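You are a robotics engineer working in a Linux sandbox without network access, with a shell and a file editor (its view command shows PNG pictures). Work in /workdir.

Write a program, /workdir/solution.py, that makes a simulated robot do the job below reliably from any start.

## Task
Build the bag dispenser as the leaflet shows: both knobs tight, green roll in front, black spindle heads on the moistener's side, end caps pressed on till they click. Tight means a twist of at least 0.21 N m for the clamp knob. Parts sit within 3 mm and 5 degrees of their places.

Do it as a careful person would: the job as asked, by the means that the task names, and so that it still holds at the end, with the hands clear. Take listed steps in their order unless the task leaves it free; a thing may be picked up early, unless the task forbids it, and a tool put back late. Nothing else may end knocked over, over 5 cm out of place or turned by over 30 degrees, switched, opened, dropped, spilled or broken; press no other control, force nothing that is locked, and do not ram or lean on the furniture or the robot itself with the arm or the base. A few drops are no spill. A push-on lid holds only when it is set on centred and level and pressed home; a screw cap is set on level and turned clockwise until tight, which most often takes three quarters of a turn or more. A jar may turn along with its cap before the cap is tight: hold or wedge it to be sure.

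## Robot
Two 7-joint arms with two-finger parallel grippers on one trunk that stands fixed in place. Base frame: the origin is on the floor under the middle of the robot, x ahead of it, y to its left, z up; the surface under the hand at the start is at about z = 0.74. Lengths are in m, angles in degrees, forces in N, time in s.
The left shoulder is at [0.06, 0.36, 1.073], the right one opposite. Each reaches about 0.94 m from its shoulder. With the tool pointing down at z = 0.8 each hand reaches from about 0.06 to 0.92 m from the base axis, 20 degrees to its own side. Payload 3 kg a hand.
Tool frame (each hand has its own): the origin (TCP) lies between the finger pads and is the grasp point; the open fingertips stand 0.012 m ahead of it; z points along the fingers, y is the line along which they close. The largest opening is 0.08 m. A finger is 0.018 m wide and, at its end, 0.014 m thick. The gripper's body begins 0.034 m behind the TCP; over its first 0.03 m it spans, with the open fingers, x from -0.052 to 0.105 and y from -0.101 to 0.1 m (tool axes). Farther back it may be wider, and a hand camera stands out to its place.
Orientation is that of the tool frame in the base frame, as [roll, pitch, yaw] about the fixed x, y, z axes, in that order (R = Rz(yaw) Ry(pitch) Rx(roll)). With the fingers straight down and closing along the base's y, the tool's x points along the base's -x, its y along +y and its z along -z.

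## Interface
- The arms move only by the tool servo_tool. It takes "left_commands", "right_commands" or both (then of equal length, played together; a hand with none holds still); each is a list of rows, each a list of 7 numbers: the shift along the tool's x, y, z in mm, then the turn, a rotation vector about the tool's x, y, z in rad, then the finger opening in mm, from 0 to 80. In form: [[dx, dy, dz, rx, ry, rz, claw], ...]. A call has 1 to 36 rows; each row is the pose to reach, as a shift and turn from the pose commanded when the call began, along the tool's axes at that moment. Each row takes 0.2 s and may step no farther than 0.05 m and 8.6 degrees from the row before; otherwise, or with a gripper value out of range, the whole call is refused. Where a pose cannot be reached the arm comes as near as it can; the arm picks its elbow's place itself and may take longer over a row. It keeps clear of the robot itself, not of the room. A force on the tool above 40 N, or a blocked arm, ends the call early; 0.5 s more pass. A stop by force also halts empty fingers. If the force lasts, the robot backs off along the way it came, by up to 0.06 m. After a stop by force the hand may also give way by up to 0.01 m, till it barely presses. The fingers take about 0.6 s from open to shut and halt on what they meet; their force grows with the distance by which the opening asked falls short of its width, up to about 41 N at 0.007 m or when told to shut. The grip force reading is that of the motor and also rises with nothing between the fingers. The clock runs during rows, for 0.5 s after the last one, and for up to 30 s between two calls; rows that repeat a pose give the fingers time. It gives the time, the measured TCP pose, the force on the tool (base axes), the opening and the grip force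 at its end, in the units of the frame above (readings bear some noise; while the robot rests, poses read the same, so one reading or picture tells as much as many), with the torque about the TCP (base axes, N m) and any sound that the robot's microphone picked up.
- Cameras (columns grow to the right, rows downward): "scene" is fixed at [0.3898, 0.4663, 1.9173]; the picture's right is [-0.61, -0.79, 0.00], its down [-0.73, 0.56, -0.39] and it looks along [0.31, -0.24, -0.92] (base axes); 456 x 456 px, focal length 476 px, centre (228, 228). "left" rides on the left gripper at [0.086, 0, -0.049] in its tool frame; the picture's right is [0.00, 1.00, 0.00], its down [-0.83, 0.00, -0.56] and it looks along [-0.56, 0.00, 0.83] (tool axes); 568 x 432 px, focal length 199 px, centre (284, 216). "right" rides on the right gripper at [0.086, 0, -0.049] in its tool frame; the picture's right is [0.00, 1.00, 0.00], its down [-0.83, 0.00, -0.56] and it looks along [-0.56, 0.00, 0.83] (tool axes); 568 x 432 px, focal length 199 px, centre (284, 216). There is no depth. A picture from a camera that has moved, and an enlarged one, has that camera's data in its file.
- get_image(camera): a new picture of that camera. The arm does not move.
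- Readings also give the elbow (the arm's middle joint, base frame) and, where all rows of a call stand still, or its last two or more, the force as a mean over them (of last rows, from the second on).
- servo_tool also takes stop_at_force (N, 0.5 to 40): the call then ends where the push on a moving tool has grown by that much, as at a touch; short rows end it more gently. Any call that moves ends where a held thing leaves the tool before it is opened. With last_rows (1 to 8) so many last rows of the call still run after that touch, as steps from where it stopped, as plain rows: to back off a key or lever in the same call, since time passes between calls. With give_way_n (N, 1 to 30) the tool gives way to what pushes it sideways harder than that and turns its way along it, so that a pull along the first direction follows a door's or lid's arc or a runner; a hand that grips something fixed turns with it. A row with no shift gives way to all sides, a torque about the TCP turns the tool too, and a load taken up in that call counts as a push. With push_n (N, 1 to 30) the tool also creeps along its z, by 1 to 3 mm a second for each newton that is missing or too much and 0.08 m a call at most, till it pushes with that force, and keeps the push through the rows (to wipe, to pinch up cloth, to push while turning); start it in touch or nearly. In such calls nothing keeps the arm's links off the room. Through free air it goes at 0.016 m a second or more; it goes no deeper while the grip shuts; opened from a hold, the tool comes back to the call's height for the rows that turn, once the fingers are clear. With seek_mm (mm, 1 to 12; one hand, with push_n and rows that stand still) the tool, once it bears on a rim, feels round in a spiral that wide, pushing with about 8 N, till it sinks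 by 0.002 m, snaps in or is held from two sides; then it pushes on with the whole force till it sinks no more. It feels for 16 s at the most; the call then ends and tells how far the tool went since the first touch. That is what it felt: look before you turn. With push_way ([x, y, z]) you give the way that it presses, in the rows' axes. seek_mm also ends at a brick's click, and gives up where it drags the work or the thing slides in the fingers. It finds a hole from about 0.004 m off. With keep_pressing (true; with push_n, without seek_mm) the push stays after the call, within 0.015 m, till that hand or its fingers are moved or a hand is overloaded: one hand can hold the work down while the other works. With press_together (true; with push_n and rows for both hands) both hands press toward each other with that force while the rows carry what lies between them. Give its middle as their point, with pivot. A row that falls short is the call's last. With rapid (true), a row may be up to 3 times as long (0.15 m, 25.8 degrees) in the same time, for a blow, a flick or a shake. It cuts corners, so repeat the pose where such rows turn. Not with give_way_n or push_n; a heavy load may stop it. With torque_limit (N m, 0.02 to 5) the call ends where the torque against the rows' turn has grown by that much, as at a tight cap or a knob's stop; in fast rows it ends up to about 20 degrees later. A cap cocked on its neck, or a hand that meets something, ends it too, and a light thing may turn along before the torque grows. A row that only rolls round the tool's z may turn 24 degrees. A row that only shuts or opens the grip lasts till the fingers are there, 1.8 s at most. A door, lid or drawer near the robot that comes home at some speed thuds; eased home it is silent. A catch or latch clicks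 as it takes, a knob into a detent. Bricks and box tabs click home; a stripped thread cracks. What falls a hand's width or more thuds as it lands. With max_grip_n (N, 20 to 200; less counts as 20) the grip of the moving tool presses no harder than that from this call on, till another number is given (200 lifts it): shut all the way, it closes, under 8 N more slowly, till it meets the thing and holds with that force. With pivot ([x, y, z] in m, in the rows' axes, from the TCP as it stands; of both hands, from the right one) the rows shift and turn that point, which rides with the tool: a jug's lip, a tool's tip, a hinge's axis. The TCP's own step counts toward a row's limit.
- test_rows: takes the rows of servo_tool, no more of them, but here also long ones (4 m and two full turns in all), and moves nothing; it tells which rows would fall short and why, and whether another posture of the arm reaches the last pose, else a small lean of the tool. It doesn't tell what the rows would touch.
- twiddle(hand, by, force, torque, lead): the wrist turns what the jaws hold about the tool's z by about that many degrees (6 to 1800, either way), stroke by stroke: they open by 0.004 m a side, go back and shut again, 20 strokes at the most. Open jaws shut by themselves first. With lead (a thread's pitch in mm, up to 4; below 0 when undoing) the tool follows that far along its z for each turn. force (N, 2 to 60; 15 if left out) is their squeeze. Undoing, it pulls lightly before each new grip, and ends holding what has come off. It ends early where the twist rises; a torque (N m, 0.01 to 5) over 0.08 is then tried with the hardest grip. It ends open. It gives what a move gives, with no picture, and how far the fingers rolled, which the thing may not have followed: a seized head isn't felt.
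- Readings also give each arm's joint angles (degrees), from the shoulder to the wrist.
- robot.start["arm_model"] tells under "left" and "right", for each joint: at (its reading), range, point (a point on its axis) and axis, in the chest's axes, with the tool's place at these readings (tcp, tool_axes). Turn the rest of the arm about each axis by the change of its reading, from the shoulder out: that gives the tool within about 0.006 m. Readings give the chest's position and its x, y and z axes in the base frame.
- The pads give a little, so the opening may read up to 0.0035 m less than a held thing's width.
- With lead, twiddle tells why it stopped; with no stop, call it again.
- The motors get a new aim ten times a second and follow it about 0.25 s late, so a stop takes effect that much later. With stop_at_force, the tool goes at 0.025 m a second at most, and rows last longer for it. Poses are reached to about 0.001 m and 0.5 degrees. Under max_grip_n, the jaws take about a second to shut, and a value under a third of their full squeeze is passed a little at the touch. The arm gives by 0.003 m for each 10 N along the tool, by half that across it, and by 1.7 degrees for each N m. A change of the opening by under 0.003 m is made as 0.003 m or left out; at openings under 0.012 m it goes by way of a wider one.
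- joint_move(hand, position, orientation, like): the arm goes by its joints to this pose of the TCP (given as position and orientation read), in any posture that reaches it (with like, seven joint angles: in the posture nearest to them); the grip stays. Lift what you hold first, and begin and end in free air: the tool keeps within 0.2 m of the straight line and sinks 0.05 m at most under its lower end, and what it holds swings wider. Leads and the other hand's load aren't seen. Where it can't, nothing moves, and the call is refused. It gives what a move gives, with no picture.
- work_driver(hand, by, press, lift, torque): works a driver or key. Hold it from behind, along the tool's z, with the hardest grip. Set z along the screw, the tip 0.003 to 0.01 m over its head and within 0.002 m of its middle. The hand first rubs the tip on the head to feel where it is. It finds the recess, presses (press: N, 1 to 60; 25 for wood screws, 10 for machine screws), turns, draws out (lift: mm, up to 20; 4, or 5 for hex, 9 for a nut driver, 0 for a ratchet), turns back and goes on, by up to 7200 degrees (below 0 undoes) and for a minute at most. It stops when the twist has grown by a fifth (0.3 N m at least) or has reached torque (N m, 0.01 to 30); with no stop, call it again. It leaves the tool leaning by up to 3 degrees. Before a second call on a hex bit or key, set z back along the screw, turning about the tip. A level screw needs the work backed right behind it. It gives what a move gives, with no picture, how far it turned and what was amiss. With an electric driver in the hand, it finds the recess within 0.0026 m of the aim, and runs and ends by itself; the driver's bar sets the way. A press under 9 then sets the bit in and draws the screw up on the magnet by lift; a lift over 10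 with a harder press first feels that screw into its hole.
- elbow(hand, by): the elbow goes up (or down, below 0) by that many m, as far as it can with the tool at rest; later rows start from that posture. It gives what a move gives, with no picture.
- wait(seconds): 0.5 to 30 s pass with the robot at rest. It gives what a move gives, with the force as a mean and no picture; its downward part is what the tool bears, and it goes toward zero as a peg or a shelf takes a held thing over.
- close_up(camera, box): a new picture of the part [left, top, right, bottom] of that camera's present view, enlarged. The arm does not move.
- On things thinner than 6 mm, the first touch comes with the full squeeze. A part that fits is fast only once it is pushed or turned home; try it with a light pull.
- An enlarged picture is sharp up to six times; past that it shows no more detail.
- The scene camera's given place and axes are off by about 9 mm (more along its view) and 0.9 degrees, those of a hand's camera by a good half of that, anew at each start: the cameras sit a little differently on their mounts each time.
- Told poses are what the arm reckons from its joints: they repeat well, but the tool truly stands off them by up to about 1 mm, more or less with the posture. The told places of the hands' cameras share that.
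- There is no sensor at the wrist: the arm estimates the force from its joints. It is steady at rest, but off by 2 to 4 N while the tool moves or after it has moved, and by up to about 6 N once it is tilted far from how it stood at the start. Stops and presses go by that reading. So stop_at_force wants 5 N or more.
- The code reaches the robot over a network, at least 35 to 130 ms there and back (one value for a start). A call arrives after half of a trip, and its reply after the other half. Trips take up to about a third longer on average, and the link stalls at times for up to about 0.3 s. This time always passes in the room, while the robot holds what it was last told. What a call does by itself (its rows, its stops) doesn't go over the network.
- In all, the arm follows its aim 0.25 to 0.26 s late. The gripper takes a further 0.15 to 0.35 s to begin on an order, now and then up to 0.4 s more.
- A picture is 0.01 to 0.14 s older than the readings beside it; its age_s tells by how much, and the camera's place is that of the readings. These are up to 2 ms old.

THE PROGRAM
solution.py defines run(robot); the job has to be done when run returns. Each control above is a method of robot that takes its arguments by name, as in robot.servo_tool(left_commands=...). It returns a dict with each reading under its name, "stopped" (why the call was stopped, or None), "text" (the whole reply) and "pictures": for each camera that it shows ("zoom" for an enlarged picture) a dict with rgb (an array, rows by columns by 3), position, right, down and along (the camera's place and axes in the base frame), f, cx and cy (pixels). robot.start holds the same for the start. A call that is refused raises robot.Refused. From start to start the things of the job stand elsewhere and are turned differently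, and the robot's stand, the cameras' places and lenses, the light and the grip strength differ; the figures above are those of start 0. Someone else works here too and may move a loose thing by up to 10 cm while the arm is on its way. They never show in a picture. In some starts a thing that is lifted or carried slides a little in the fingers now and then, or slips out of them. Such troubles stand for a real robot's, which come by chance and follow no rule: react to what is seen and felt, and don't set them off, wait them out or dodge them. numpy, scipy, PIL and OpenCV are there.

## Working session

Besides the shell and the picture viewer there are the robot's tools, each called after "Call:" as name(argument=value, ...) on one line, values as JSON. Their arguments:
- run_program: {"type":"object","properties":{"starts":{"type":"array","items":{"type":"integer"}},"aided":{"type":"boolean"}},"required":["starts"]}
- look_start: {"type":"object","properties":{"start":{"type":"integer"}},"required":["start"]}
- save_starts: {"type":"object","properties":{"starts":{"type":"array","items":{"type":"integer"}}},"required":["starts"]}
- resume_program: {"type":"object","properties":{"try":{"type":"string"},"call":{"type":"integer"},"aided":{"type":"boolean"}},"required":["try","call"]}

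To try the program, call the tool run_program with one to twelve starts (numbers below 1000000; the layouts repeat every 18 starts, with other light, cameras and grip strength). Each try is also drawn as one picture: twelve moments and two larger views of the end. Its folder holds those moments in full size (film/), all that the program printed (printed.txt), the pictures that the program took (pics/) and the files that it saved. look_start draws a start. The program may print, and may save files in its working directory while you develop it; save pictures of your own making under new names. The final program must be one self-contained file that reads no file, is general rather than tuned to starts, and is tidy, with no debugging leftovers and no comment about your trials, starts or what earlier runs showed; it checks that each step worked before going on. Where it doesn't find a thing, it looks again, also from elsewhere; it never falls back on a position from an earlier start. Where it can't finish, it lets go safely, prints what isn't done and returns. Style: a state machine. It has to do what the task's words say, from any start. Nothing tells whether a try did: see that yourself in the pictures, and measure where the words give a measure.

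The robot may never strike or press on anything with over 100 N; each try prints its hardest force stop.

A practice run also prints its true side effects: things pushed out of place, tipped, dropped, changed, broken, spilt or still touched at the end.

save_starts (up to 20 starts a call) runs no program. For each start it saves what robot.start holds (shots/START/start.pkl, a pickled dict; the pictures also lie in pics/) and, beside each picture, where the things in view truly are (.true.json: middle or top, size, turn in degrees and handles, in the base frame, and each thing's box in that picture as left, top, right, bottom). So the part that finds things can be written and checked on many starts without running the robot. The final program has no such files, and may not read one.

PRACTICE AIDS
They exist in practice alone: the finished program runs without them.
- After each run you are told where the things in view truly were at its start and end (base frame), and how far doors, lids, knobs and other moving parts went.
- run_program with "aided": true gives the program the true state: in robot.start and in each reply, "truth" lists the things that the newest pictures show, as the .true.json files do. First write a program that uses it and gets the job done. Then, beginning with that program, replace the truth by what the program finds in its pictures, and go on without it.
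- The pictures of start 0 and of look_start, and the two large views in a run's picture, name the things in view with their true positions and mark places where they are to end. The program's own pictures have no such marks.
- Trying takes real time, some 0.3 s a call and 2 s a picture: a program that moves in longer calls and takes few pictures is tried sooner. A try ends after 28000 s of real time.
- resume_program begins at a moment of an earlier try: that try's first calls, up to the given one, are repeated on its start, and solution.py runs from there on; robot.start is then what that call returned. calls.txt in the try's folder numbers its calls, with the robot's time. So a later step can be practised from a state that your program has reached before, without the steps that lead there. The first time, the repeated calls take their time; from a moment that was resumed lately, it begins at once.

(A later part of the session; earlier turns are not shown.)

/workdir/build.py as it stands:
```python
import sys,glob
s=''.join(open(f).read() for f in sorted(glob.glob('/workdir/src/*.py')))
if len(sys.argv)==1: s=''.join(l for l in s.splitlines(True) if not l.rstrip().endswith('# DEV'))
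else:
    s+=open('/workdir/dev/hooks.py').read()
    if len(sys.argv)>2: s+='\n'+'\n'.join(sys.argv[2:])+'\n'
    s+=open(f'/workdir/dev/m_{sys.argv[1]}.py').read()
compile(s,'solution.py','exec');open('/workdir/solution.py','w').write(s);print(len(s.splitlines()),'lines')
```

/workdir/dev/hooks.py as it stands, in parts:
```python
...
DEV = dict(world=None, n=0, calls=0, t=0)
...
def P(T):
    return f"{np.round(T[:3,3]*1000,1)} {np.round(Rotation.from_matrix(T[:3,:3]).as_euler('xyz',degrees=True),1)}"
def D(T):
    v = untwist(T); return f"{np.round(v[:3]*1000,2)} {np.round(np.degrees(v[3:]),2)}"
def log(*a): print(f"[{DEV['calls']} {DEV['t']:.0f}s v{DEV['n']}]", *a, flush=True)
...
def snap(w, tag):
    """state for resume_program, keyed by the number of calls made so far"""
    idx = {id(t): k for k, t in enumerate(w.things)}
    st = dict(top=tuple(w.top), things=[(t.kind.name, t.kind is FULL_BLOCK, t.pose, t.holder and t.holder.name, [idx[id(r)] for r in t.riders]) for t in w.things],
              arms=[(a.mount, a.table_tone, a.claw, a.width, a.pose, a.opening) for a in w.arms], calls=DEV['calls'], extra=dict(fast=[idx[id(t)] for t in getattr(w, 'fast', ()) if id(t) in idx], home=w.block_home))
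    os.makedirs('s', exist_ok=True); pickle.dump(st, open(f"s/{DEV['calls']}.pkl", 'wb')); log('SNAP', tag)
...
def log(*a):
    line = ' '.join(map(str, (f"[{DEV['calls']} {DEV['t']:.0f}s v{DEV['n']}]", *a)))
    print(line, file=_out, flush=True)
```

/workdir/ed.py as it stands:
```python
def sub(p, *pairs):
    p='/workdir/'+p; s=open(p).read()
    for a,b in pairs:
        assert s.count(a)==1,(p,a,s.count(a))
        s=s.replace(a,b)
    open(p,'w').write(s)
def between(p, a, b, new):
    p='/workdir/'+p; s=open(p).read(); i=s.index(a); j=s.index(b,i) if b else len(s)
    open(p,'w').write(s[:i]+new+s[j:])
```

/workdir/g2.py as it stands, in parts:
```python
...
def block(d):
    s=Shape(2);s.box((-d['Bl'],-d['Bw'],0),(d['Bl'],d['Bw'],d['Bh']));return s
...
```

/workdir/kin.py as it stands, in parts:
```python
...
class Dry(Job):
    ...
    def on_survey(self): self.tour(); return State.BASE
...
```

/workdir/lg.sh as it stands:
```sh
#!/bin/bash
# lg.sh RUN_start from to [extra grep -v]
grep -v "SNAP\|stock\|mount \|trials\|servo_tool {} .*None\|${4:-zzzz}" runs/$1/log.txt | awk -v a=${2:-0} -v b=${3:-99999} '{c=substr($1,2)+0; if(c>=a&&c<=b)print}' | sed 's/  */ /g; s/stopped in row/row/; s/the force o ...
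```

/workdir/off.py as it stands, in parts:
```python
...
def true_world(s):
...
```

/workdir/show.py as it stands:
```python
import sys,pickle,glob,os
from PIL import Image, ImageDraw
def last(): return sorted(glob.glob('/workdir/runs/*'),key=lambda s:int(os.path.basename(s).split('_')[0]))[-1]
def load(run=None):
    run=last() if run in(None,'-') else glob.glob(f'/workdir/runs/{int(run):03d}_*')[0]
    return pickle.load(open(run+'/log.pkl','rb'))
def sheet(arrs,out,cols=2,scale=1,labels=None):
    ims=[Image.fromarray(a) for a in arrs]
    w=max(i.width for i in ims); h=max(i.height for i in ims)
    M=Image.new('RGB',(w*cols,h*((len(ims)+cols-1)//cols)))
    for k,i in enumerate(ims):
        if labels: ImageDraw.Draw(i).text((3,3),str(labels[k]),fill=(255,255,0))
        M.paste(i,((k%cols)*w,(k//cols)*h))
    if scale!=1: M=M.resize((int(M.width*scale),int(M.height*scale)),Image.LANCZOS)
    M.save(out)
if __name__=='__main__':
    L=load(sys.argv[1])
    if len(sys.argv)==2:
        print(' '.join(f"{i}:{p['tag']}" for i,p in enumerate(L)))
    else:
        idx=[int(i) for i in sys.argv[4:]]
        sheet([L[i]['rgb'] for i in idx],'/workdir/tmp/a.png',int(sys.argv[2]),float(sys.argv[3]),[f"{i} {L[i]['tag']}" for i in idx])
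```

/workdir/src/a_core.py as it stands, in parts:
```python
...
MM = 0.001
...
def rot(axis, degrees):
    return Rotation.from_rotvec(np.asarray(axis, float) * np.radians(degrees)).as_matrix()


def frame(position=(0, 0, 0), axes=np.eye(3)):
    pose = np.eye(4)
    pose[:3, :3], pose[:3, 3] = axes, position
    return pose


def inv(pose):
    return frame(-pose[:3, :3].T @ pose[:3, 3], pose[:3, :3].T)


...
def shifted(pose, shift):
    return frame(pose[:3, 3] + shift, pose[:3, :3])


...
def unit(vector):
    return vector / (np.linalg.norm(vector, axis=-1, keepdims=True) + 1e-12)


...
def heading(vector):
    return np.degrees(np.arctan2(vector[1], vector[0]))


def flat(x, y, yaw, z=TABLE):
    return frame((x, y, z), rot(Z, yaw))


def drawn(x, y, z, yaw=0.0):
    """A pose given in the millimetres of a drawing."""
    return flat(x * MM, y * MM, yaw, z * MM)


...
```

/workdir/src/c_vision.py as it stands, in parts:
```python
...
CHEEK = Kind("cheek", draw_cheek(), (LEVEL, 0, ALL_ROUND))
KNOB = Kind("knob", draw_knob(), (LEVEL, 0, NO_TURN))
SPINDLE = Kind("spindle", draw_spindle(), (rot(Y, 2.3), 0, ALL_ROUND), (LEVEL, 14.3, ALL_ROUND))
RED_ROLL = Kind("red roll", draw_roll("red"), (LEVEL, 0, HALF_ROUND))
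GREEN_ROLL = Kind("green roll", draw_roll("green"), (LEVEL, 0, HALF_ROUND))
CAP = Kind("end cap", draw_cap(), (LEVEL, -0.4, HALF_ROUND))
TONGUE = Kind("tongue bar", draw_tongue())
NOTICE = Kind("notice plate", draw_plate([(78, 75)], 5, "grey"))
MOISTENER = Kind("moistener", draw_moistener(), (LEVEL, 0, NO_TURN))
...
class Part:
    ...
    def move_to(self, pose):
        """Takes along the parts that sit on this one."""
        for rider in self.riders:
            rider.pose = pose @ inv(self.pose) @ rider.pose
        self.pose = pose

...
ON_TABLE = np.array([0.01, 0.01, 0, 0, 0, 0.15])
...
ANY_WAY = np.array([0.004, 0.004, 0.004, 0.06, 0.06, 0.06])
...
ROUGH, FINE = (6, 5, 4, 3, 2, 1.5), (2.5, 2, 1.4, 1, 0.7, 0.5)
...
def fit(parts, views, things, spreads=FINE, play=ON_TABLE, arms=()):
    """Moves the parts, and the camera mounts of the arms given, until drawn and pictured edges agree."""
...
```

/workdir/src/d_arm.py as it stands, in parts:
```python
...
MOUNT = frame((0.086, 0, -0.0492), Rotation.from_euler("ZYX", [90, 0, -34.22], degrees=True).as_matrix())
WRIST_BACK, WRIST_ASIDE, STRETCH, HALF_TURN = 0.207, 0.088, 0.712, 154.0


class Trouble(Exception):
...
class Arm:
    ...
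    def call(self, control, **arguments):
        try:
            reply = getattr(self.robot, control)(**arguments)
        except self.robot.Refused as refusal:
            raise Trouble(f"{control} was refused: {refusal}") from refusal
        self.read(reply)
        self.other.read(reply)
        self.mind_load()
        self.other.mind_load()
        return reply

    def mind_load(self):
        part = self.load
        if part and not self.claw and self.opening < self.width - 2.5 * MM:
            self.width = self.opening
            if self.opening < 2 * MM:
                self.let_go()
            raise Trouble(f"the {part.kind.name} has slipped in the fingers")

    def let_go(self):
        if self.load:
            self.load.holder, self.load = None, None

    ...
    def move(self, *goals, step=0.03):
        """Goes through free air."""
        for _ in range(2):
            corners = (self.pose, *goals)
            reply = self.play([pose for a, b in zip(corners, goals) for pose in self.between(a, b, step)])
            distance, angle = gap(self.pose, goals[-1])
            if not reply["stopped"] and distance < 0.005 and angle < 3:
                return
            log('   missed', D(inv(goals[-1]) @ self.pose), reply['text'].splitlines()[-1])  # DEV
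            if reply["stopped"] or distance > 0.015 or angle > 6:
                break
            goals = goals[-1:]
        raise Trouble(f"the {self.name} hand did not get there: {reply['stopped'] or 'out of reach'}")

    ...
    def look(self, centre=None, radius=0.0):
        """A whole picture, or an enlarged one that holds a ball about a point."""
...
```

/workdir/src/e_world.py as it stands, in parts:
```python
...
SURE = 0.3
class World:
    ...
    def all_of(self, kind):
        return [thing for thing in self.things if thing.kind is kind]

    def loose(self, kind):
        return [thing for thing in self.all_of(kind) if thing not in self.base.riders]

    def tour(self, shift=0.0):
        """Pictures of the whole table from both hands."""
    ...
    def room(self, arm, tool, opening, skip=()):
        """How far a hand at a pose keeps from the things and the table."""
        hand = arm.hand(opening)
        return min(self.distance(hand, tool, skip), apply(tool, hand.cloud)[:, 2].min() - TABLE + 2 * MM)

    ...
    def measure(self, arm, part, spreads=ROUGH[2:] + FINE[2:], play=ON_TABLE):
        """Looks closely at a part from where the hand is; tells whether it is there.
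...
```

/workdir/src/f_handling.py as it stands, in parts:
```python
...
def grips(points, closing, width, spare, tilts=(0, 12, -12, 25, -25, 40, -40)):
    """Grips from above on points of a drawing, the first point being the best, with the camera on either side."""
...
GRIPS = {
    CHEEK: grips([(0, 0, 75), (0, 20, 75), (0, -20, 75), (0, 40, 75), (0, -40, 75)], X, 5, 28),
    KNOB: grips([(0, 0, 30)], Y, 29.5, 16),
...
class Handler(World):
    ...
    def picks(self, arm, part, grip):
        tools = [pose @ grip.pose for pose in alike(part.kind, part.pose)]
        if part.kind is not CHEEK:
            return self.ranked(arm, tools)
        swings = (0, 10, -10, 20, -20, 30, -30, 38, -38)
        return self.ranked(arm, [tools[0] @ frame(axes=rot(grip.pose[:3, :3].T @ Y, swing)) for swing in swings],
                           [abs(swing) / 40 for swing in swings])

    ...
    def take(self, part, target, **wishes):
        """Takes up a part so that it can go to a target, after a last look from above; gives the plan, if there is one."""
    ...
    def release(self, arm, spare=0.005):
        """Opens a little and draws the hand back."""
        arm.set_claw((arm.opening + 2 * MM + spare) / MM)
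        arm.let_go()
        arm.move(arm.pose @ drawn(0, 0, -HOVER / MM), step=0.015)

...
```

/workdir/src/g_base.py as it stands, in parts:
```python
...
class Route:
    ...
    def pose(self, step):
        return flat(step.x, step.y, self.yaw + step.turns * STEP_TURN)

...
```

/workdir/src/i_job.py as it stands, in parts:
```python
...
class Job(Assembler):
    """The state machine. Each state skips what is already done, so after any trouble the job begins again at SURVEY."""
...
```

```bash
cd /workdir && cat > tmp/t.py <<'E'
import sys; sys.path.insert(0,'/workdir')
from off import *
w=true_world(3)
for t in w.things: print(t.kind.name, P(t.pose))
c=max(w.all_of(CHEEK),key=lambda c:c.pose[0,3]); arm=w.left
for y in (0,-20,-40,-55,-62,55,62):
  for g in grips([(0,y,75)],X,5,28):
    ps=w.picks(arm,c,g)
    best=max([(min(w.room(arm, tool @ drawn(0,0,-b), g.width+g.spare) for b in (0,15,35)),cost,P(tool)) for cost,tool in ps],default=None)
    if best and best[0]>-0.004: print(y,best)
E
python3 tmp/t.py
```

```text
base [769.  58. 740.] [ 0.  0. 55.]
cheek [ 852.4 -261.   740. ] [ 0.  0. 66.]
cheek [929.8 389.  740. ] [ 0.  0. -8.]
green roll [615.  345.  765.8] [  0.   0. -84.]
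spindle [ 616.4 -368.1  766. ] [ 0.  0. 63.]
red roll [737.  341.  765.8] [  0.   0. -92.]
spindle [ 668.4 -397.1  766. ] [ 0.  0. 63.]
moistener [ 862. -381.  740.] [  0.   0. -99.]
knob [ 656. -175.  740.] [  0.   0. -83.]
knob [ 594. -178.  740.] [   0.    0. -100.]
end cap [678.  405.  751.2] [  0.   0. -75.]
end cap [634.  453.  751.2] [  0.   0. -81.]
spindle rest [ 677. -316.  740.] [   0.    0. -120.]
leaflet [960. -50. 742.] [ 0. 30.  0.]
plate block [834. 438. 740.] [  0.   0. -90.]
notice plate [862. 438. 748.] [  0.   0. -90.]
tongue bar [806. 438. 748.] [  0.   0. -90.]
0 (np.float64(-0.003904916676185047), np.float64(2.614554602422109), '[929.8 389.  815. ] [142.   0.  82.]')
0 (np.float64(-0.003904916676185047), np.float64(2.7549248742382613), '[929.8 389.  815. ] [-142.    0.  -98.]')
-40 (np.float64(0.0005272909217100136), np.float64(2.598148811719685), '[924.2 349.4 815. ] [147.5 -21.5  95.1]')
-40 (np.float64(0.004300608260139942), np.float64(3.1840016381721346), '[924.2 349.4 815. ] [143.  -33.8 104.8]')
-40 (np.float64(0.0005272909217100136), np.float64(2.7761677940452056), '[924.2 349.4 815. ] [-147.5   21.5  -84.9]')
-40 (np.float64(0.004300608260139942), np.float64(3.379385782014845), '[924.2 349.4 815. ] [-143.    33.8  -75.2]')
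-55 (np.float64(-0.00046525216310563944), np.float64(2.4031040923562914), '[922.1 334.5 815. ] [142.   0.  82.]')
-55 (np.float64(0.004984930949360488), np.float64(2.295089016218295), '[922.1 334.5 815. ] [149.4 -10.4  88.1]')
-55 (np.float64(0.0044497902623901915), np.float64(2.5760060310054818), '[922.1 334.5 815. ] [147.5 -21.5  95.1]')
-55 (np.float64(0.004300608260139942), np.float64(3.181013197679722), '[922.1 334.5 815. ] [143.  -33.8 104.8]')
-55 (np.float64(-0.00046525216310563944), np.float64(2.5578804807754394), '[922.1 334.5 815. ] [-142.    0.  -98.]')
-55 (np.float64(0.004984930949360488), np.float64(2.4627707761231163), '[922.1 334.5 815. ] [-149.4   10.4  -91.9]')
-55 (np.float64(0.0044497902623901915), np.float64(2.757978746551874), '[922.1 334.5 815. ] [-147.5   21.5  -84.9]')
-55 (np.float64(0.004300608260139942), np.float64(3.380351074743305), '[922.1 334.5 815. ] [-143.    33.8  -75.2]')
-62 (np.float64(0.005789419162443238), np.float64(2.243128083256087), '[921.1 327.6 815. ] [150.   0.  82.]')
-62 (np.float64(0.004984930949360488), np.float64(2.280355731261985), '[921.1 327.6 815. ] [149.4 -10.4  88.1]')
-62 (np.float64(-0.002235558484380923), np.float64(2.448507457139391), '[921.1 327.6 815. ] [149.4  10.4  75.9]')
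-62 (np.float64(0.0044497902623901915), np.float64(2.5681378359860547), '[921.1 327.6 815. ] [147.5 -21.5  95.1]')
-62 (np.float64(0.004300608260139942), np.float64(3.1821733754252666), '[921.1 327.6 815. ] [143.  -33.8 104.8]')
-62 (np.float64(0.005789419162443238), np.float64(2.399754864379416), '[921.1 327.6 815. ] [-150.    0.  -98.]')
-62 (np.float64(0.004984930949360488), np.float64(2.4498878838709874), '[921.1 327.6 815. ] [-149.4   10.4  -91.9]')
-62 (np.float64(-0.002235558484380923), np.float64(2.592228866777047), '[921.1 327.6 815. ] [-149.4  -10.4 -104.1]')
-62 (np.float64(0.0044497902623901915), np.float64(2.7519609442366284), '[921.1 327.6 815. ] [-147.5   21.5  -84.9]')
-62 (np.float64(0.004300608260139942), np.float64(3.383361645193031), '[921.1 327.6 815. ] [-143.    33.8  -75.2]')
```

```bash
cd /workdir && python3 - <<'E'
from ed import *
sub('src/f_handling.py',("CHEEK: grips([(0, 0, 75), (0, 20, 75), (0, -20, 75), (0, 40, 75), (0, -40, 75)], X, 5, 28),",
"CHEEK: grips([(0, y, 75) for y in (0, 20, -20, 40, -40, 55, -55)], X, 5, 28),"))
E
(timeout 570 python3 kin.py 1 3 6 7 8 9 10 11 16 2>&1 | cut -c1-330); grep -n "left the tool\|slipped" runs/0*/log.txt | cut -c1-230 | head -30
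```

```text
1 OK  19s sim 781 hauls 28 takes 13 {} {} set()
3 OK  17s sim 692 hauls 20 takes 13 {} {} set()
6 OK  6s sim 451 hauls 2 takes 13 {} {'strain park': 4, 'strain release': 1} set()
7 OK  7s sim 454 hauls 1 takes 13 {} {'strain park': 1} set()
8 OK  13s sim 663 hauls 17 takes 14 {'end': 1} {} set()
9 OK  9s sim 624 hauls 15 takes 13 {} {} set()
10 OK  12s sim 661 hauls 16 takes 15 {'knob': 1, 'end': 1} {} set()
11 OK  6s sim 456 hauls 1 takes 13 {} {} set()
16 OK  12s sim 566 hauls 10 takes 14 {'red': 1} {} set()
runs/040_start39/log.txt:222:[390 696s v99] TROUBLE BASE the cheek has slipped in the fingers
runs/040_start39/log.txt:332:[587 973s v144] TROUBLE BASE the cheek has slipped in the fingers
runs/040_start39/log.txt:335:[588 976s v144]     left servo_tool {} [659.6 159.8 982.2] [-179.9    0.   104.8] F [0.6 0.5 0.2] M [-0.07  0.13 -0.19] w 31.6 0.1 | stopped in row 1 (right hand): the held thing left the tool; the com
runs/040_start39/log.txt:336:[588 976s v144] TROUBLE RECOVER the left hand did not get there: stopped in row 1 (right hand): the held thing left the tool; the commanded pose is now the measured one
runs/040_start39/log.txt:366:[618 1057s v154] TROUBLE BASE the cheek has slipped in the fingers
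runs/040_start41/log.txt:235:[430 578s v100] TROUBLE BASE the cheek has slipped in the fingers
runs/040_start41/log.txt:318:[565 772s v133] TROUBLE BASE the cheek has slipped in the fingers
```

```bash
cd /workdir && W=150 ./lg.sh 040_start39 380 392; echo; W=150 ./lg.sh 040_start39 575 620; echo; W=150 ./lg.sh 040_start41 420 432;  echo; W=150 ./lg.sh 040_start41 555 567; for s in 36 39 41 44; do echo $s; grep -c "take " runs/040_start$s/log.txt; grep TROUBLE runs/040_start$s/log.txt | cut -c1-130; done; ls runs/040_start39
```

```text
[380 684s v97] right servo_tool {'stop_at_force': 7} [834.5 -242.3 814.7] [179.8 12. 157. ] F [2.4 0.6 0.1] M [-0.08 0.2 -0.1 ] w 5.1 39.0 | None {}
[383 688s v98] measure right cheek 0.88 [0.62 -0.18 0. ] [0. 0. -0.13]
[383 688s v98] STATE BASE
[383 688s v98] route 5 [] [731.7 82.9 740. ] [0. 0. -64.7]
[383 688s v98] take cheek right [834. -241.7 815. ] [180. 12. 157.2] [833.6 -242.2 815. ] [180. 12. 157.2]
[385 689s v99] measure right cheek 0.88 [-0.11 0.23 0. ] [0. 0. 0.11]
[390 696s v99] TROUBLE BASE the cheek has slipped in the fingers
[390 696s v99] STATE RECOVER

[577 961s v142] right servo_tool {'stop_at_force': 7} [851.7 -249.8 815.3] [179.8 12.5 157.6] F [2.9 1.4 -0.4] M [-0.16 0.33 0.02] w 5.1 39.1 | None {
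[580 964s v143] measure right cheek 0.89 [0.4 0.68 0. ] [0. 0. -0.02]
[580 964s v143] STATE BASE
[580 964s v143] route 5 [] [732.4 83.8 740. ] [0. 0. -64.5]
[580 964s v143] take cheek right [851.5 -249.4 815. ] [180. 12. 157.8] [852. -250. 815.] [180. 12. 157.8]
[582 966s v144] measure right cheek 0.89 [0.24 -0.23 0. ] [0. 0. 0.02]
[587 973s v144] TROUBLE BASE the cheek has slipped in the fingers
[587 973s v144] STATE RECOVER
[588 976s v144] left servo_tool {} [659.6 159.8 982.2] [-179.9 0. 104.8] F [0.6 0.5 0.2] M [-0.07 0.13 -0.19] w 31.6 0.1 | row 1 (right hand): the hel
[588 976s v144] TROUBLE RECOVER the left hand did not get there: row 1 (right hand): the held thing left the tool; the commanded pose is now the measu
[588 976s v144] STATE RECOVER
[592 988s v144] STATE SURVEY
[609 1025s v152] STATE BASE
[609 1025s v152] route 5 [] [731.8 83.6 740. ] [0. 0. -64.7]
[609 1025s v152] take cheek right [848.2 -253. 815. ] [180. 12. 163.] [852. -250. 815.] [180. 12. 163.]
[611 1048s v153] measure right cheek 0.86 [0.03 0.47 0. ] [0. 0. 0.09]
[618 1057s v154] measure right cheek held 0.8 [-0.04 -0.2 0.07] [-0.17 0.04 0.09]
[618 1057s v154] TROUBLE BASE the cheek has slipped in the fingers
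[618 1057s v154] STATE RECOVER

[420 567s v98] right servo_tool {'stop_at_force': 7} [825.6 -249.8 814.9] [180. 12.7 -174.6] F [0.8 -0.2 -2.5] M [0.03 0.04 0.13] w 5.1 42.9 | None {}
[423 570s v99] measure right cheek 0.89 [-0.18 -1.18 0. ] [0. 0. 0.02]
[423 570s v99] STATE BASE
[423 570s v99] route 7 [] [741.4 17.3 740. ] [0. 0. -55.6]
[423 570s v99] take cheek right [825.8 -249.9 815. ] [180. 12. -174.6] [827. -250. 815.] [180. 12. -174.6]
[425 572s v100] measure right cheek 0.88 [-0.05 -0.41 -0. ] [0. 0. 0.05]
[430 578s v100] TROUBLE BASE the cheek has slipped in the fingers
[430 578s v100] STATE RECOVER

[555 760s v131] right servo_tool {'stop_at_force': 7} [826.3 -250.1 815.9] [179.7 11.9 -173.5] F [-0.9 1. -2.7] M [-0.07 -0.1 0.08] w 5.1 42.8 | None 
[558 764s v132] measure right cheek 0.92 [0.19 -0.57 0. ] [0. 0. 0.42]
[558 764s v132] STATE BASE
[558 764s v132] route 7 [] [740.2 17.4 740. ] [0. 0. -55.6]
[558 764s v132] take cheek right [826.5 -250.2 815. ] [-180. 12. -173.4] [827. -250. 815.] [-180. 12. -173.4]
[560 765s v133] measure right cheek 0.87 [-0.09 0.18 -0. ] [0. 0. 0.01]
[565 772s v133] TROUBLE BASE the cheek has slipped in the fingers
[565 772s v133] STATE RECOVER
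36
11
[33 91s v11] TROUBLE BASE the left hand did not get there: out of reach
[548 1212s v148] TROUBLE CAPS there is no place to which a hand can bring the end cap
[571 1281s v156] TROUBLE CAPS there is no place to which a hand can bring the end cap
[589 1349s v164] TROUBLE CAPS there is no place to which a hand can bring the end cap
[607 1418s v172] TROUBLE CAPS there is no place to which a hand can bring the end cap
[625 1485s v180] TROUBLE CAPS there is no place to which a hand can bring the end cap
[643 1553s v188] TROUBLE CAPS there is no place to which a hand can bring the end cap
39
33
[25 77s v9] TROUBLE BASE the left hand did not get there: out of reach
[60 177s v20] TROUBLE BASE the left hand did not get there: out of reach
[390 696s v99] TROUBLE BASE the cheek has slipped in the fingers
[587 973s v144] TROUBLE BASE the cheek has slipped in the fingers
[588 976s v144] TROUBLE RECOVER the left hand did not get there: stopped in row 1 (right hand): the held thing left the tool; the 
[618 1057s v154] TROUBLE BASE the cheek has slipped in the fingers
41
32
[25 75s v9] TROUBLE BASE the left hand did not get there: out of reach
[430 578s v100] TROUBLE BASE the cheek has slipped in the fingers
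[565 772s v133] TROUBLE BASE the cheek has slipped in the fingers
44
31
[28 79s v10] TROUBLE BASE the cheek is not where it was thought to be
[83 197s v25] TROUBLE BASE the right hand did not get there: out of reach
calls.txt
film
film.png
log.txt
pics
printed.txt
s
solution.py
v
```

```bash
cd /workdir && python3 - <<'E'
from ed import *
sub('src/d_arm.py',
("""        self.mind_load()
        self.other.mind_load()
        return reply

    def mind_load(self):
        part = self.load
        if part and not self.claw and self.opening < self.width - 2.5 * MM:
            self.width = self.opening
            if self.opening < 2 * MM:
                self.let_go()
""","""        for arm in (self, self.other):
            arm.mind_load(reply["stopped"] or "")
        return reply

    def mind_load(self, stopped):
        part, gone = self.load, LEFT_THE_TOOL in stopped and f"{self.other.name} hand" not in stopped
        if part and not self.claw and (gone or self.opening < self.width - 2.5 * MM):
            log('   SLIP', part.kind.name, stopped, self.opening, P(part.pose))  # DEV
            self.width = self.opening
            if gone or self.opening < 2 * MM:
                self.let_go()
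"""),
("0.712, 154.0\n","0.712, 154.0\nLEFT_THE_TOOL = \"left the tool\"\n"),
("""            if reply["stopped"] or distance > 0.015 or angle > 6:
                break
            goals = goals[-1:]
""","""            if LEFT_THE_TOOL not in (reply["stopped"] or ""):
                if reply["stopped"] or distance > 0.015 or angle > 6:
                    break
                goals = goals[-1:]
"""))
E
python3 build.py full
```

```text
2012 lines
```

Call:
run_program(starts=[47,48,49])

```text
start 47: the program ran to its end; ended at 1539 s after 683 calls; force stops 0; side effects: none; picture: runs/041_start47/film.png
truly, at the start (base frame, m): dispenser base middle [0.725, 0.092, 0.754], turned -107.0 degrees; dispenser cheek middle [0.88, -0.218, 0.782], turned -90.0 degrees; dispenser cheek middle [0.964, 0.211, 0.782], turned 27.0 degrees; green produce roll middle [0.611, 0.369, 0.765], turned 176.0 degrees; roll spindle middle [0.666, -0.367, 0.766], turned -176.0 degrees; red produce roll middle [0.717, 0.375, 0.765], turned 167.0 degrees; roll spindle middle [0.726, -0.365, 0.766], turned -176.0 degrees; tongue bar middle [0.84, 0.475, 0.771], turned -111.0 degrees; notice plate middle [0.893, 0.454, 0.785], turned -111.0 degrees; finger moistener middle [0.831, -0.311, 0.756], turned -123.0 degrees; clamp knob middle [0.591, -0.135, 0.755], turned -79.0 degrees; clamp knob middle [0.692, -0.223, 0.755], turned 75.0 degrees; end cap middle [0.649, 0.459, 0.751], turned 179.0 degrees; end cap middle [0.638, 0.502, 0.751], turned -158.0 degrees; spindle rest middle [0.695, -0.354, 0.754], turned -88.0 degrees
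truly, at the end (base frame, m): dispenser base middle [0.686, 0.098, 0.754], turned -93.0 degrees; dispenser cheek middle [0.682, 0.007, 0.79], turned -93.0 degrees; dispenser cheek middle [0.691, 0.188, 0.79], turned 87.0 degrees; green produce roll middle [0.65, 0.098, 0.792], turned -180.0 degrees; roll spindle middle [0.65, 0.097, 0.795], turned 177.0 degrees; red produce roll middle [0.722, 0.093, 0.792], turned 177.0 degrees; roll spindle middle [0.722, 0.093, 0.795], turned 177.0 degrees; tongue bar middle [0.779, 0.499, 0.771], turned -111.0 degrees; notice plate middle [0.829, 0.479, 0.785], turned -111.0 degrees; finger moistener middle [0.831, -0.311, 0.756], turned -123.0 degrees; clamp knob middle [0.68, -0.017, 0.768], turned -97.0 degrees; clamp knob middle [0.692, 0.213, 0.768], turned 27.0 degrees; end cap middle [0.654, 0.176, 0.795], turned -2.0 degrees; end cap middle [0.726, 0.172, 0.795], turned 176.0 degrees; bread bag roll middle [0.674, -0.687, 0.762], turned 0.0 degrees; spindle rest middle [0.695, -0.354, 0.754], turned -89.0 degrees
While trying to set the notice plate and the tongue bar in their notches: the notice plate is not where it was thought to be.
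While trying to set the notice plate and the tongue bar in their notches: the notice plate is not where it was thought to be.
While trying to set the notice plate and the tongue bar in their notches: the notice plate is not where it was thought to be.
While trying to set the notice plate and the tongue bar in their notches: the notice plate is not where it was thought to be.
While trying to set the notice plate and the tongue bar in their notches: the notice plate is not where it was thought to be.
While trying to set the notice plate and the tongue bar in their notches: the notice plate is not where it was thought to be.
Not done: set the notice plate and the tongue bar in their notches; put the moistener in its ring; check the finished dispenser.

start 48: the program ran to its end; ended at 1336 s after 641 calls; force stops 0; side effects: none; picture: runs/041_start48/film.png
truly, at the start (base frame, m): dispenser base middle [0.786, 0.093, 0.754], turned -115.0 degrees; dispenser cheek middle [0.839, -0.177, 0.782], turned 117.0 degrees; dispenser cheek middle [0.864, 0.327, 0.782], turned 97.0 degrees; green produce roll middle [0.605, 0.363, 0.765], turned 179.0 degrees; roll spindle middle [0.612, -0.291, 0.766], turned -165.0 degrees; red produce roll middle [0.704, 0.365, 0.765], turned 160.0 degrees; roll spindle middle [0.67, -0.278, 0.766], turned -165.0 degrees; tongue bar middle [0.889, 0.506, 0.771], turned -106.0 degrees; notice plate middle [0.943, 0.491, 0.785], turned -106.0 degrees; finger moistener middle [0.804, -0.323, 0.756], turned -121.0 degrees; clamp knob middle [0.601, -0.146, 0.755], turned -107.0 degrees; clamp knob middle [0.591, -0.053, 0.755], turned -74.0 degrees; end cap middle [0.593, 0.473, 0.751], turned 179.0 degrees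; end cap middle [0.648, 0.504, 0.751], turned 175.0 degrees; spindle rest middle [0.639, -0.272, 0.754], turned -77.0 degrees
truly, at the end (base frame, m): dispenser base middle [0.645, 0.123, 0.754], turned -91.0 degrees; dispenser cheek middle [0.646, 0.214, 0.79], turned 89.0 degrees; dispenser cheek middle [0.644, 0.032, 0.79], turned -90.0 degrees; green produce roll middle [0.609, 0.124, 0.792], turned -1.0 degrees; roll spindle middle [0.609, 0.12, 0.795], turned -1.0 degrees; red produce roll middle [0.68, 0.121, 0.792], turned -1.0 degrees; roll spindle middle [0.681, 0.12, 0.795], turned 179.0 degrees; tongue bar middle [0.573, 0.124, 0.828], turned -91.0 degrees; notice plate middle [0.717, 0.122, 0.842], turned -91.0 degrees; finger moistener middle [0.582, 0.007, 0.764], turned -115.0 degrees; clamp knob middle [0.646, 0.238, 0.768], turned -158.0 degrees; clamp knob middle [0.643, 0.008, 0.768], turned -94.0 degrees; end cap middle [0.682, 0.199, 0.795], turned 179.0 degrees; end cap middle [0.61, 0.199, 0.795], turned 0.0 degrees; bread bag roll middle [0.674, -0.637, 0.762], turned 0.0 degrees; snack bag roll middle [0.674, -0.712, 0.762], turned 0.0 degrees
While trying to screw both knobs tight: the knob is not where it was thought to be.
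The dispenser is built.

start 49: the program ran to its end; ended at 1512 s after 754 calls; force stops 0; side effects: none; picture: runs/041_start49/film.png
truly, at the start (base frame, m): dispenser base middle [0.736, 0.156, 0.754], turned 37.0 degrees; dispenser cheek middle [0.844, -0.107, 0.782], turned -84.0 degrees; dispenser cheek middle [0.869, 0.374, 0.782], turned 90.0 degrees; green produce roll middle [0.632, 0.408, 0.765], turned 162.0 degrees; roll spindle middle [0.653, -0.223, 0.766], turned 178.0 degrees; red produce roll middle [0.736, 0.45, 0.765], turned -173.0 degrees; roll spindle middle [0.713, -0.229, 0.766], turned 178.0 degrees; tongue bar middle [0.837, 0.523, 0.771], turned -68.0 degrees; notice plate middle [0.889, 0.544, 0.785], turned -68.0 degrees; finger moistener middle [0.83, -0.237, 0.756], turned -115.0 degrees; clamp knob middle [0.607, -0.095, 0.755], turned 68.0 degrees; clamp knob middle [0.672, -0.05, 0.755], turned -107.0 degrees; end cap middle [0.66, 0.503, 0.751], turned -176.0 degrees; end cap middle [0.615, 0.542, 0.751], turned 173.0 degrees; spindle rest middle [0.684, -0.214, 0.754], turned -95.0 degrees
truly, at the end (base frame, m): dispenser base middle [0.668, 0.136, 0.754], turned -88.0 degrees; dispenser cheek middle [0.671, 0.046, 0.79], turned -88.0 degrees; dispenser cheek middle [0.665, 0.228, 0.79], turned 92.0 degrees; green produce roll middle [0.631, 0.135, 0.792], turned 2.0 degrees; roll spindle middle [0.703, 0.136, 0.795], turned -178.0 degrees; red produce roll middle [0.703, 0.137, 0.792], turned -177.0 degrees; roll spindle middle [0.631, 0.133, 0.795], turned -177.0 degrees; tongue bar middle [0.596, 0.134, 0.828], turned -88.0 degrees; notice plate middle [0.74, 0.139, 0.842], turned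 -88.0 degrees; finger moistener middle [0.611, 0.018, 0.764], turned -99.0 degrees; clamp knob middle [0.664, 0.251, 0.768], turned 66.0 degrees; clamp knob middle [0.672, 0.022, 0.768], turned -126.0 degrees; end cap middle [0.701, 0.215, 0.795], turned -179.0 degrees; end cap middle [0.629, 0.212, 0.795], turned 12.0 degrees; bread bag roll middle [0.674, -0.587, 0.762], turned 0.0 degrees; snack bag roll middle [0.674, -0.662, 0.762], turned 0.0 degrees
The dispenser is built.
```

```bash
cd /workdir; grep -h "final\|SLIP\|missed" runs/041_start4[89]/log.txt | cut -c1-140; grep -n "TROUBLE" runs/041_start4[78]/log.txt | cut -c1-100 | head -4; W=140 ./lg.sh 041_start47 500 590 "squeeze" | head -50
```

```text
[25 71s v9]    missed [-0.47 -6.41  0.9 ] [0. 0. 0.] chest axes: [[1.0, 0.0, 0.0], [0.0, 1.0, 0.0], [0.0, 0.0, 1.0]]
[641 1336s v181]    final cheek 0.56 [-0.61  0.55  0.33] [0.14 0.26 0.  ]
[641 1336s v181]    final cheek 0.54 [-0.42 -0.43  0.13] [ 0.05  0.19 -0.09]
[641 1336s v181]    final knob 0.47 [ 0.08 -0.22 -0.15] [-0.01  0.01  0.  ]
[641 1336s v181]    final knob 0.85 [ 1.16 -0.33 -0.24] [0.01 0.01 0.  ]
[641 1336s v181]    final spindle 0.51 [0.28 0.   0.11] [ 0.    0.01 -0.  ]
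[641 1336s v181]    final spindle 0.72 [-0.02  0.48 -0.08] [ 0.   -0.01 -0.09]
[641 1336s v181]    final end cap 0.83 [ 0.94 -0.61  0.96] [ 0.    0.04 -0.  ]
[641 1336s v181]    final end cap 0.86 [1.08 0.41 0.74] [-0.    0.05 -0.02]
[641 1336s v181]    final red roll 0.56 [ 1.14 -0.49 -1.46] [ 0.   -0.08 -0.09]
[641 1336s v181]    final green roll 0.68 [-0.5   0.44  0.17] [ 0.    0.04 -0.05]
[641 1336s v181]    final notice plate 0.74 [ 0.5  -0.19 -0.15] [0.07 0.02 0.17]
[641 1336s v181]    final tongue bar 0.84 [-0.12  0.78  0.75] [-0.08  0.02 -0.01]
[641 1336s v181]    final moistener 0.57 [-0.12 -0.43 -0.06] [0.02 0.02 0.  ]
[25 76s v9]    missed [-2.61 -5.65  2.49] [ 0.   0.1 -0.1] chest axes: [[1.0, 0.0, -0.0001], [0.0, 1.0, 0.0], [0.0001, 0.0, 1.0]]
[34 88s v11]    missed [-1.13 -4.13  2.6 ] [0. 0. 0.] chest axes: [[1.0, 0.0, 0.0], [0.0, 1.0, 0.0], [0.0, 0.0, 1.0]]
[164 331s v43]    missed [ 0.48 -6.39 -0.7 ] [0. 0. 0.] chest axes: [[1.0, 0.0, 0.0], [0.0, 1.0, 0.0], [0.0, 0.0, 1.0]]
[754 1512s v204]    final cheek 0.57 [-0.16 -0.08  0.24] [ 0.06  0.14 -0.  ]
[754 1512s v204]    final cheek 0.6 [ 0.05 -0.2   0.02] [0.07 0.   0.03]
[754 1512s v204]    final knob 0.61 [-0.17  0.04 -0.34] [0.   0.02 0.  ]
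[754 1512s v204]    final knob 0.82 [ 0.79 -0.17 -0.23] [0.01 0.01 0.  ]
[754 1512s v204]    final spindle 0.67 [-0.13  0.21 -0.46] [ 0.   -0.04 -0.03]
[754 1512s v204]    final spindle 0.56 [-0.32  0.38 -0.29] [ 0.   -0.03 -0.07]
[754 1512s v204]    final end cap 0.78 [ 0.62 -0.41  0.69] [-0.    0.05 -0.01]
[754 1512s v204]    final end cap 0.81 [0.64 0.54 1.  ] [-0.    0.05 -0.06]
[754 1512s v204]    final red roll 0.53 [ 0.22 -0.73 -0.92] [ 0.   -0.01 -0.05]
[754 1512s v204]    final green roll 0.59 [-0.03 -0.05 -1.4 ] [-0.   -0.01 -0.06]
[754 1512s v204]    final notice plate 0.73 [-0.22 -0.12 -0.04] [0.03 0.07 0.08]
[754 1512s v204]    final tongue bar 0.86 [0.37 0.51 0.86] [-0.1  -0.02 -0.14]
[754 1512s v204]    final moistener 0.55 [ 0.42 -0.18 -0.21] [0.01 0.03 0.  ]
runs/041_start47/log.txt:207:[540 1189s v151] TROUBLE PLATES the notice plate is not where it was th
runs/041_start47/log.txt:247:[568 1257s v164] TROUBLE PLATES the notice plate is not where it was th
runs/041_start47/log.txt:287:[596 1326s v177] TROUBLE PLATES the notice plate is not where it was th
runs/041_start47/log.txt:327:[624 1393s v190] TROUBLE PLATES the notice plate is not where it was th
[500 1126s v138] sight base 0.66 [0.42 0.39 0.28] [0.03 -0.01 0.17] end cap 0.80 [-0.02 0.01 0.01] [0. 0.01 0.01]
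[505 1135s v138] left servo_tool {'stop_at_force': 7} [654. 177.2 800. ] [179.5 -0.5 86.4] F [-1.2 5.8 -0.2] M [-0.2 0.09 0. ] w 21.9 32.8 |
[505 1135s v138] cap [-1.04 -0.22 0.51]
[509 1138s v140] sight base 0.74 [-0.2 -0.01 -0.47] [0.04 0.17 -0.06] end cap 0.83 [0.31 0.19 1.19] [-0. 0.1 0.05]
[509 1138s v140] left end cap [0.37 0.13 1.68]
[513 1143s v142] sight base 0.72 [0.62 0.22 0.43] [-0.01 0.06 0.2 ]
[515 1147s v142] left servo_tool {'stop_at_force': 6} [656.1 195. 798.6] [-179.8 0. 86.8] F [-1.5 3.6 -0.7] M [0.08 0.15 -0.07] w 0.0 25.4 |
[525 1158s v144] sight base 0.69 [-0.31 0.02 -0.2 ] [0.05 0.05 -0.15] end cap 0.87 [1.44 0.06 0.85] [-0. -0.1 0.01]
[525 1158s v144] cap True -1.4436745694198643
[529 1168s v146] sight base 0.80 [-0.07 0.36 -0.4 ] [0.35 0.05 0.28] red roll 0.79 [-0.87 -0.24 2.41] [-0. 0.13 0.47]
[532 1170s v148] sight base 0.70 [-0.61 -0.85 -0.2 ] [0.06 0.06 -0.42] green roll 0.69 [-1.33 -0.33 2.14] [0. 0.1 -0.18]
[532 1170s v148] STATE PLATES
[534 1176s v149] measure left plate block 0.95 [0.53 1.12 0. ] [0. 0. 0.03]
[534 1176s v149] slide -75.0 20 [859. 466.8 778. ] [180. 20. 158.6]
[538 1184s v150] measure left plate block 0.91 [-0.35 2.99 0. ] [0. 0. 0.45]
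[538 1184s v150] take notice plate left [831.2 478.3 813. ] [180. 0. 69.1] [757.2 92.6 869.9] [179.9 -0.1 86.6]
[540 1189s v151] measure left notice plate 0.02 [0. 0. 0.] [0. 0. 0.]
[540 1189s v151] TROUBLE PLATES the notice plate is not where it was thought to be
[540 1189s v151] STATE RECOVER
[543 1198s v151] STATE SURVEY
[560 1236s v159] STATE BASE
[560 1236s v159] STATE CHEEKS
[560 1236s v159] STATE KNOBS
[560 1236s v159] STATE ROLLS
[560 1236s v159] STATE CAPS
[563 1249s v161] sight base 0.80 [1.04 0.68 -0.51] [0.47 0.04 0.06] red roll 0.78 [1.03 0.31 0. ] [-0. 0.16 0.08]
[566 1252s v163] sight base 0.66 [-0.67 -1.3 0.11] [0.02 0.06 -0.42] green roll 0.74 [-1.12 -0.69 1.31] [0. 0.09 -0.28]
[566 1252s v163] STATE PLATES
[566 1252s v163] take notice plate left [829.8 478.6 813. ] [180. 0. 68.6] [757.5 92.5 870.1] [180. -0.1 86.6]
[568 1257s v164] measure left notice plate 0.04 [0. 0. 0.] [0. 0. 0.]
[568 1257s v164] TROUBLE PLATES the notice plate is not where it was thought to be
[568 1257s v164] STATE RECOVER
[571 1266s v164] STATE SURVEY
[588 1304s v172] STATE BASE
[588 1304s v172] STATE CHEEKS
[588 1304s v172] STATE KNOBS
[588 1304s v172] STATE ROLLS
[588 1304s v172] STATE CAPS
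```

View /workdir/runs/041_start48/film.png

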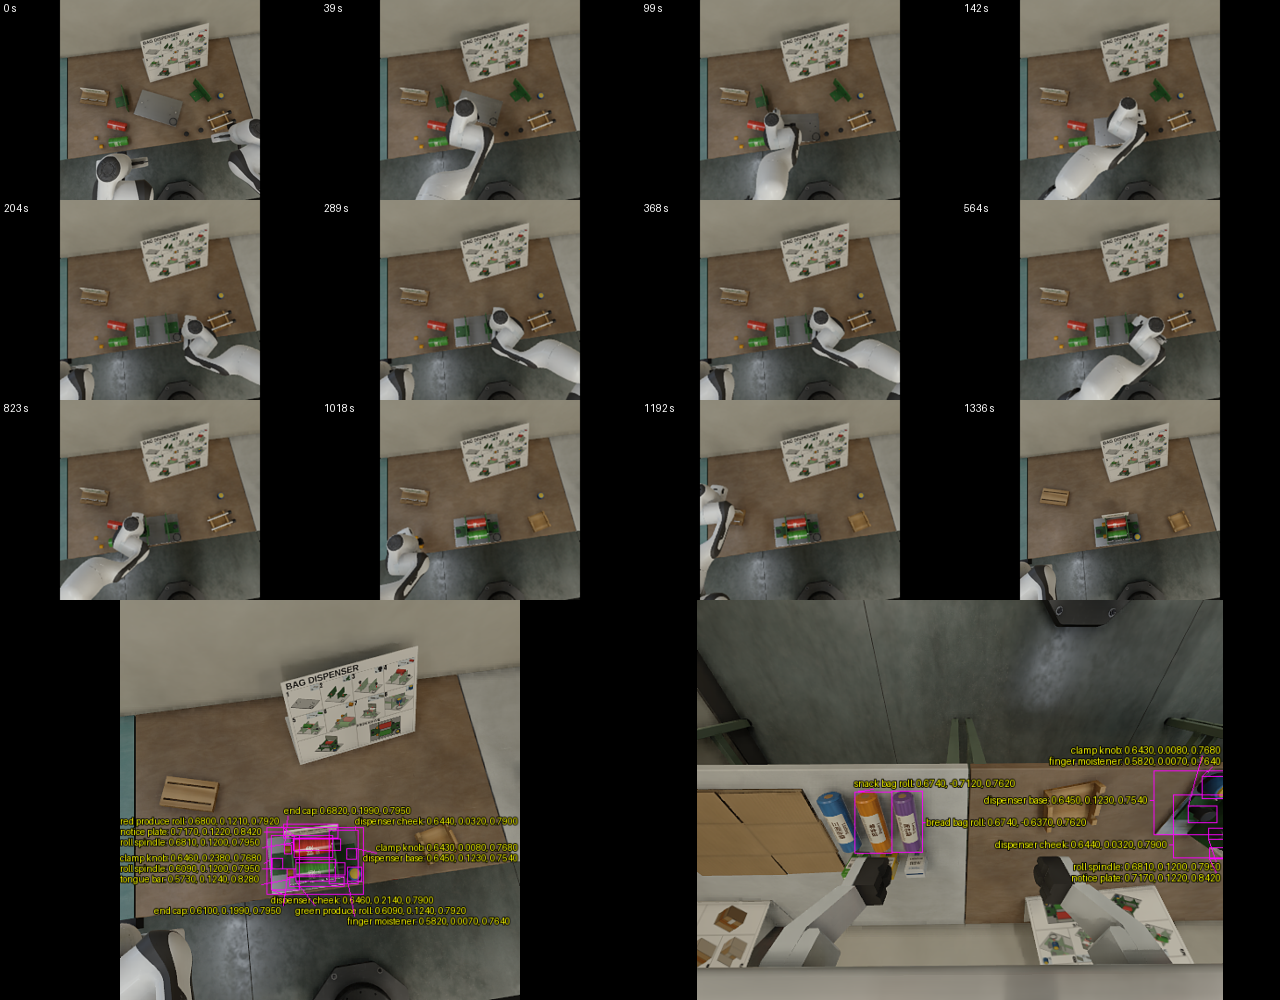

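```bash
cd /workdir && python3 off.py 41.47 2 0.9 149 150 raw; cp tmp/a.png tmp/b.png;  python3 off.py 41.47 2 0.9 149 150; W=130 ./lg.sh 041_start48 100 330 "sight\|haul" | grep -B3 -A3 "TROUBLE" | head; grep -h wound runs/041_start4[789]/log.txt | awk '{k=$1; sub(/^[^ ]* [^ ]* [^ ]* */,""); print}' | awk 'length($0)<length(p){print p} {p=$0} END{print p}' | sed 's/  */ /g' | cut -c1-300
```

```text
[200 483s v58] wound [6.52 5.4 3.87 2.39 0.76 0.13 -0.44 -0.55 -0.6 ] [-0.04 0.06 -0.16 0. -0.06 0.01 -0.02 -0.07 -0.03 0.08 -0.19
[201 486s v58] take knob left [600.9 -145. 770. ] [180. 0. 90.] [648. 238.7 789.3] [-179.9 0.2 103.9]
[204 499s v59] measure left knob 0.0 [0. 0. 0.] [0. 0. 0.]
[204 499s v59] TROUBLE KNOBS the knob is not where it was thought to be
[204 499s v59] STATE RECOVER
[207 509s v59] STATE SURVEY
[224 546s v67] STATE BASE
wound [ 6.76 5.19 3.77 2.07 0.55 -0.1 -0.49 -0.75 -0.91 -1.06] [-0.02 0.03 -0.07 -0.03 -0.15 -0.03 -0.02 0.08 0.03 -0.03 -0.03 0.1 -0.03 0. 0.16 0.1 0.32]
wound [ 7.05 6.11 4.53 2.96 1.33 0.15 -0.14 -0.13] [ 0.04 0. -0.07 0.01 -0.01 -0.09 0.01 0.04 0.07 0. 0. -0.01 0.02 0.06 0.28 0.31]
wound [ 6.52 5.4 3.87 2.39 0.76 0.13 -0.44 -0.55 -0.6 ] [-0.04 0.06 -0.16 0. -0.06 0.01 -0.02 -0.07 -0.03 0.08 -0.19 -0.02 -0.01 -0.11 0.5 0.46]
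wound [ 7.41 5.92 4.34 2.82 1.23 0.1 -0.04 0.11] [-0.08 -0.01 -0.02 -0.04 -0.01 0.05 -0.08 -0.02 -0.03 -0.03 -0.03 -0.01 -0.04 -0.08 0.23 0.27]
wound [ 7.37 5.54 4.1 2.54 1.03 0.46 -0.2 -0.43 -0.52 -0.53] [-0.04 0. -0.05 -0.02 -0.01 -0.02 0.06 -0.02 0.01 0.01 0.01 -0.24 0. -0.01 -0.05 0.4 0.19]
wound [7.48 6.1 4.51 2.99 1.33 0.31 0.14 0.1 ] [ 0.08 -0.02 -0.16 0.02 -0.15 -0.05 -0.01 -0.05 -0.03 0. -0.04 -0.03 -0.01 0.09 0.26 0.3 ]
```

View /workdir/tmp/a.png

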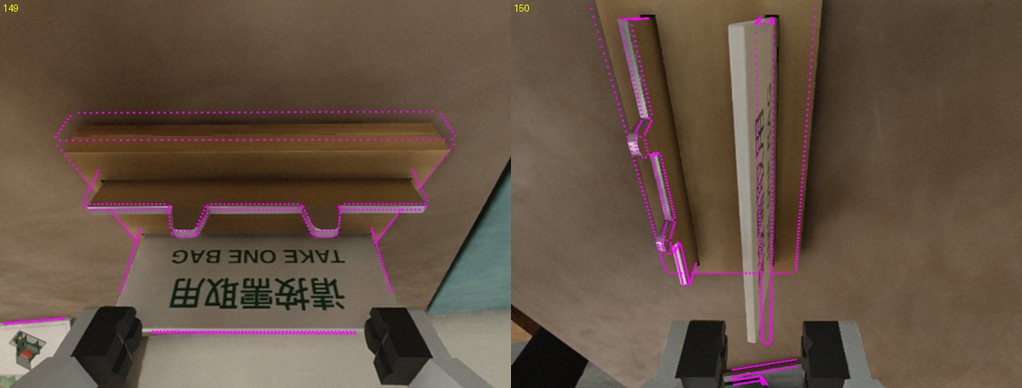

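```bash
cd /workdir && python3 - <<'E'
from ed import *
between('src/e_world.py',"    def measure(self, arm, part",None,'''    def measure(self, arm, part, spreads=ROUGH[2:] + FINE[2:], play=ON_TABLE):
        """Looks closely at a part from where the hand is; tells whether it is there.

        An end cap looks much alike from all sides, and a plate leans either way in its slot, so each way is tried.
        """
        before, view = part.pose, arm.look(part.middle, 1.1 * part.shape.radius + 0.008)
        slotted, turns = part in self.block.riders, [np.eye(3)]
        if slotted:
            play, turns = ANY_WAY, [rot(X, angle) for angle in (0, 4, -4)]
        elif part.kind is CAP:
            turns = [rot(Z, angle) for angle in range(0, 360, 180 if part.holder else 30)]
        trials = []
        for turn in turns:
            part.move_to(before @ frame(axes=turn))
            fit([part], [view], self.things, spreads, play)
            trials.append((part.support, part.pose))
        part.support, pose = max(trials, key=lambda trial: trial[0])
        if len(trials) > 1: log('   trials', np.array([t[0] for t in trials]), D(inv(before) @ pose))  # DEV
        if slotted:
            pose = flat(*pose[:2, 3], heading(pose[:3, 0]), before[2, 3])
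        part.move_to(pose if part.support >= SURE else before)
        return part.support >= SURE
''')
E
cat > dev/m_drop.py <<'E'
def drop(w, part, high, rng, tilt=0):
    target = shifted(part.pose, np.r_[(np.array([.7, .1]) - part.pose[:2, 3]) * .3, .1])
    plan = w.take(part, target)
    if not plan: log('noplan', part.kind.name); return
    arm = plan.arm; part = arm.load
    way = np.r_[unit(np.array([.72, .1]) - arm.pose[:2, 3]), 0]
    if high: arm.move(shifted(arm.pose, .05 * Z + .02 * way))
    arm.let_go(); claw = min(80, arm.opening / MM + 8)
    rows = []
    for k in range(6):
        arm.claw = claw if k >= 1 else 0
        rows += arm.rows([shifted(arm.pose, way * .018 * (k + 1) * high)], arm.pose)
    arm.call('servo_tool', **{arm.name + '_commands': rows})
    log('dropped', part.kind.name, high, P(part.pose))
    part.pose = shifted(part.pose, -(.035 + .05 * high) * Z + way * .06 * high)
    arm.move(shifted(arm.pose, .06 * Z))
def run(robot):
    w = Job(robot); w.on_survey(); snap(w, 'start')
    rng = np.random.default_rng(int(abs(robot.start['left_position'][0]) * 1e4))
    for kind in (TONGUE, NOTICE, CHEEK, KNOB, CAP, MOISTENER, SPINDLE, GREEN_ROLL, RED_ROLL):
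        for part in w.loose(kind):
            try: drop(w, part, int(rng.random() < .4), rng)
            except Trouble as t:
                log('TROUBLE', t)
                for a in w.arms:
                    a.let_go()
                    try: w.release(a)
                    except Trouble: pass
    log('TOUR'); w.tour(); snap(w, 'end')
E
python3 build.py drop
```

```text
2048 lines
```

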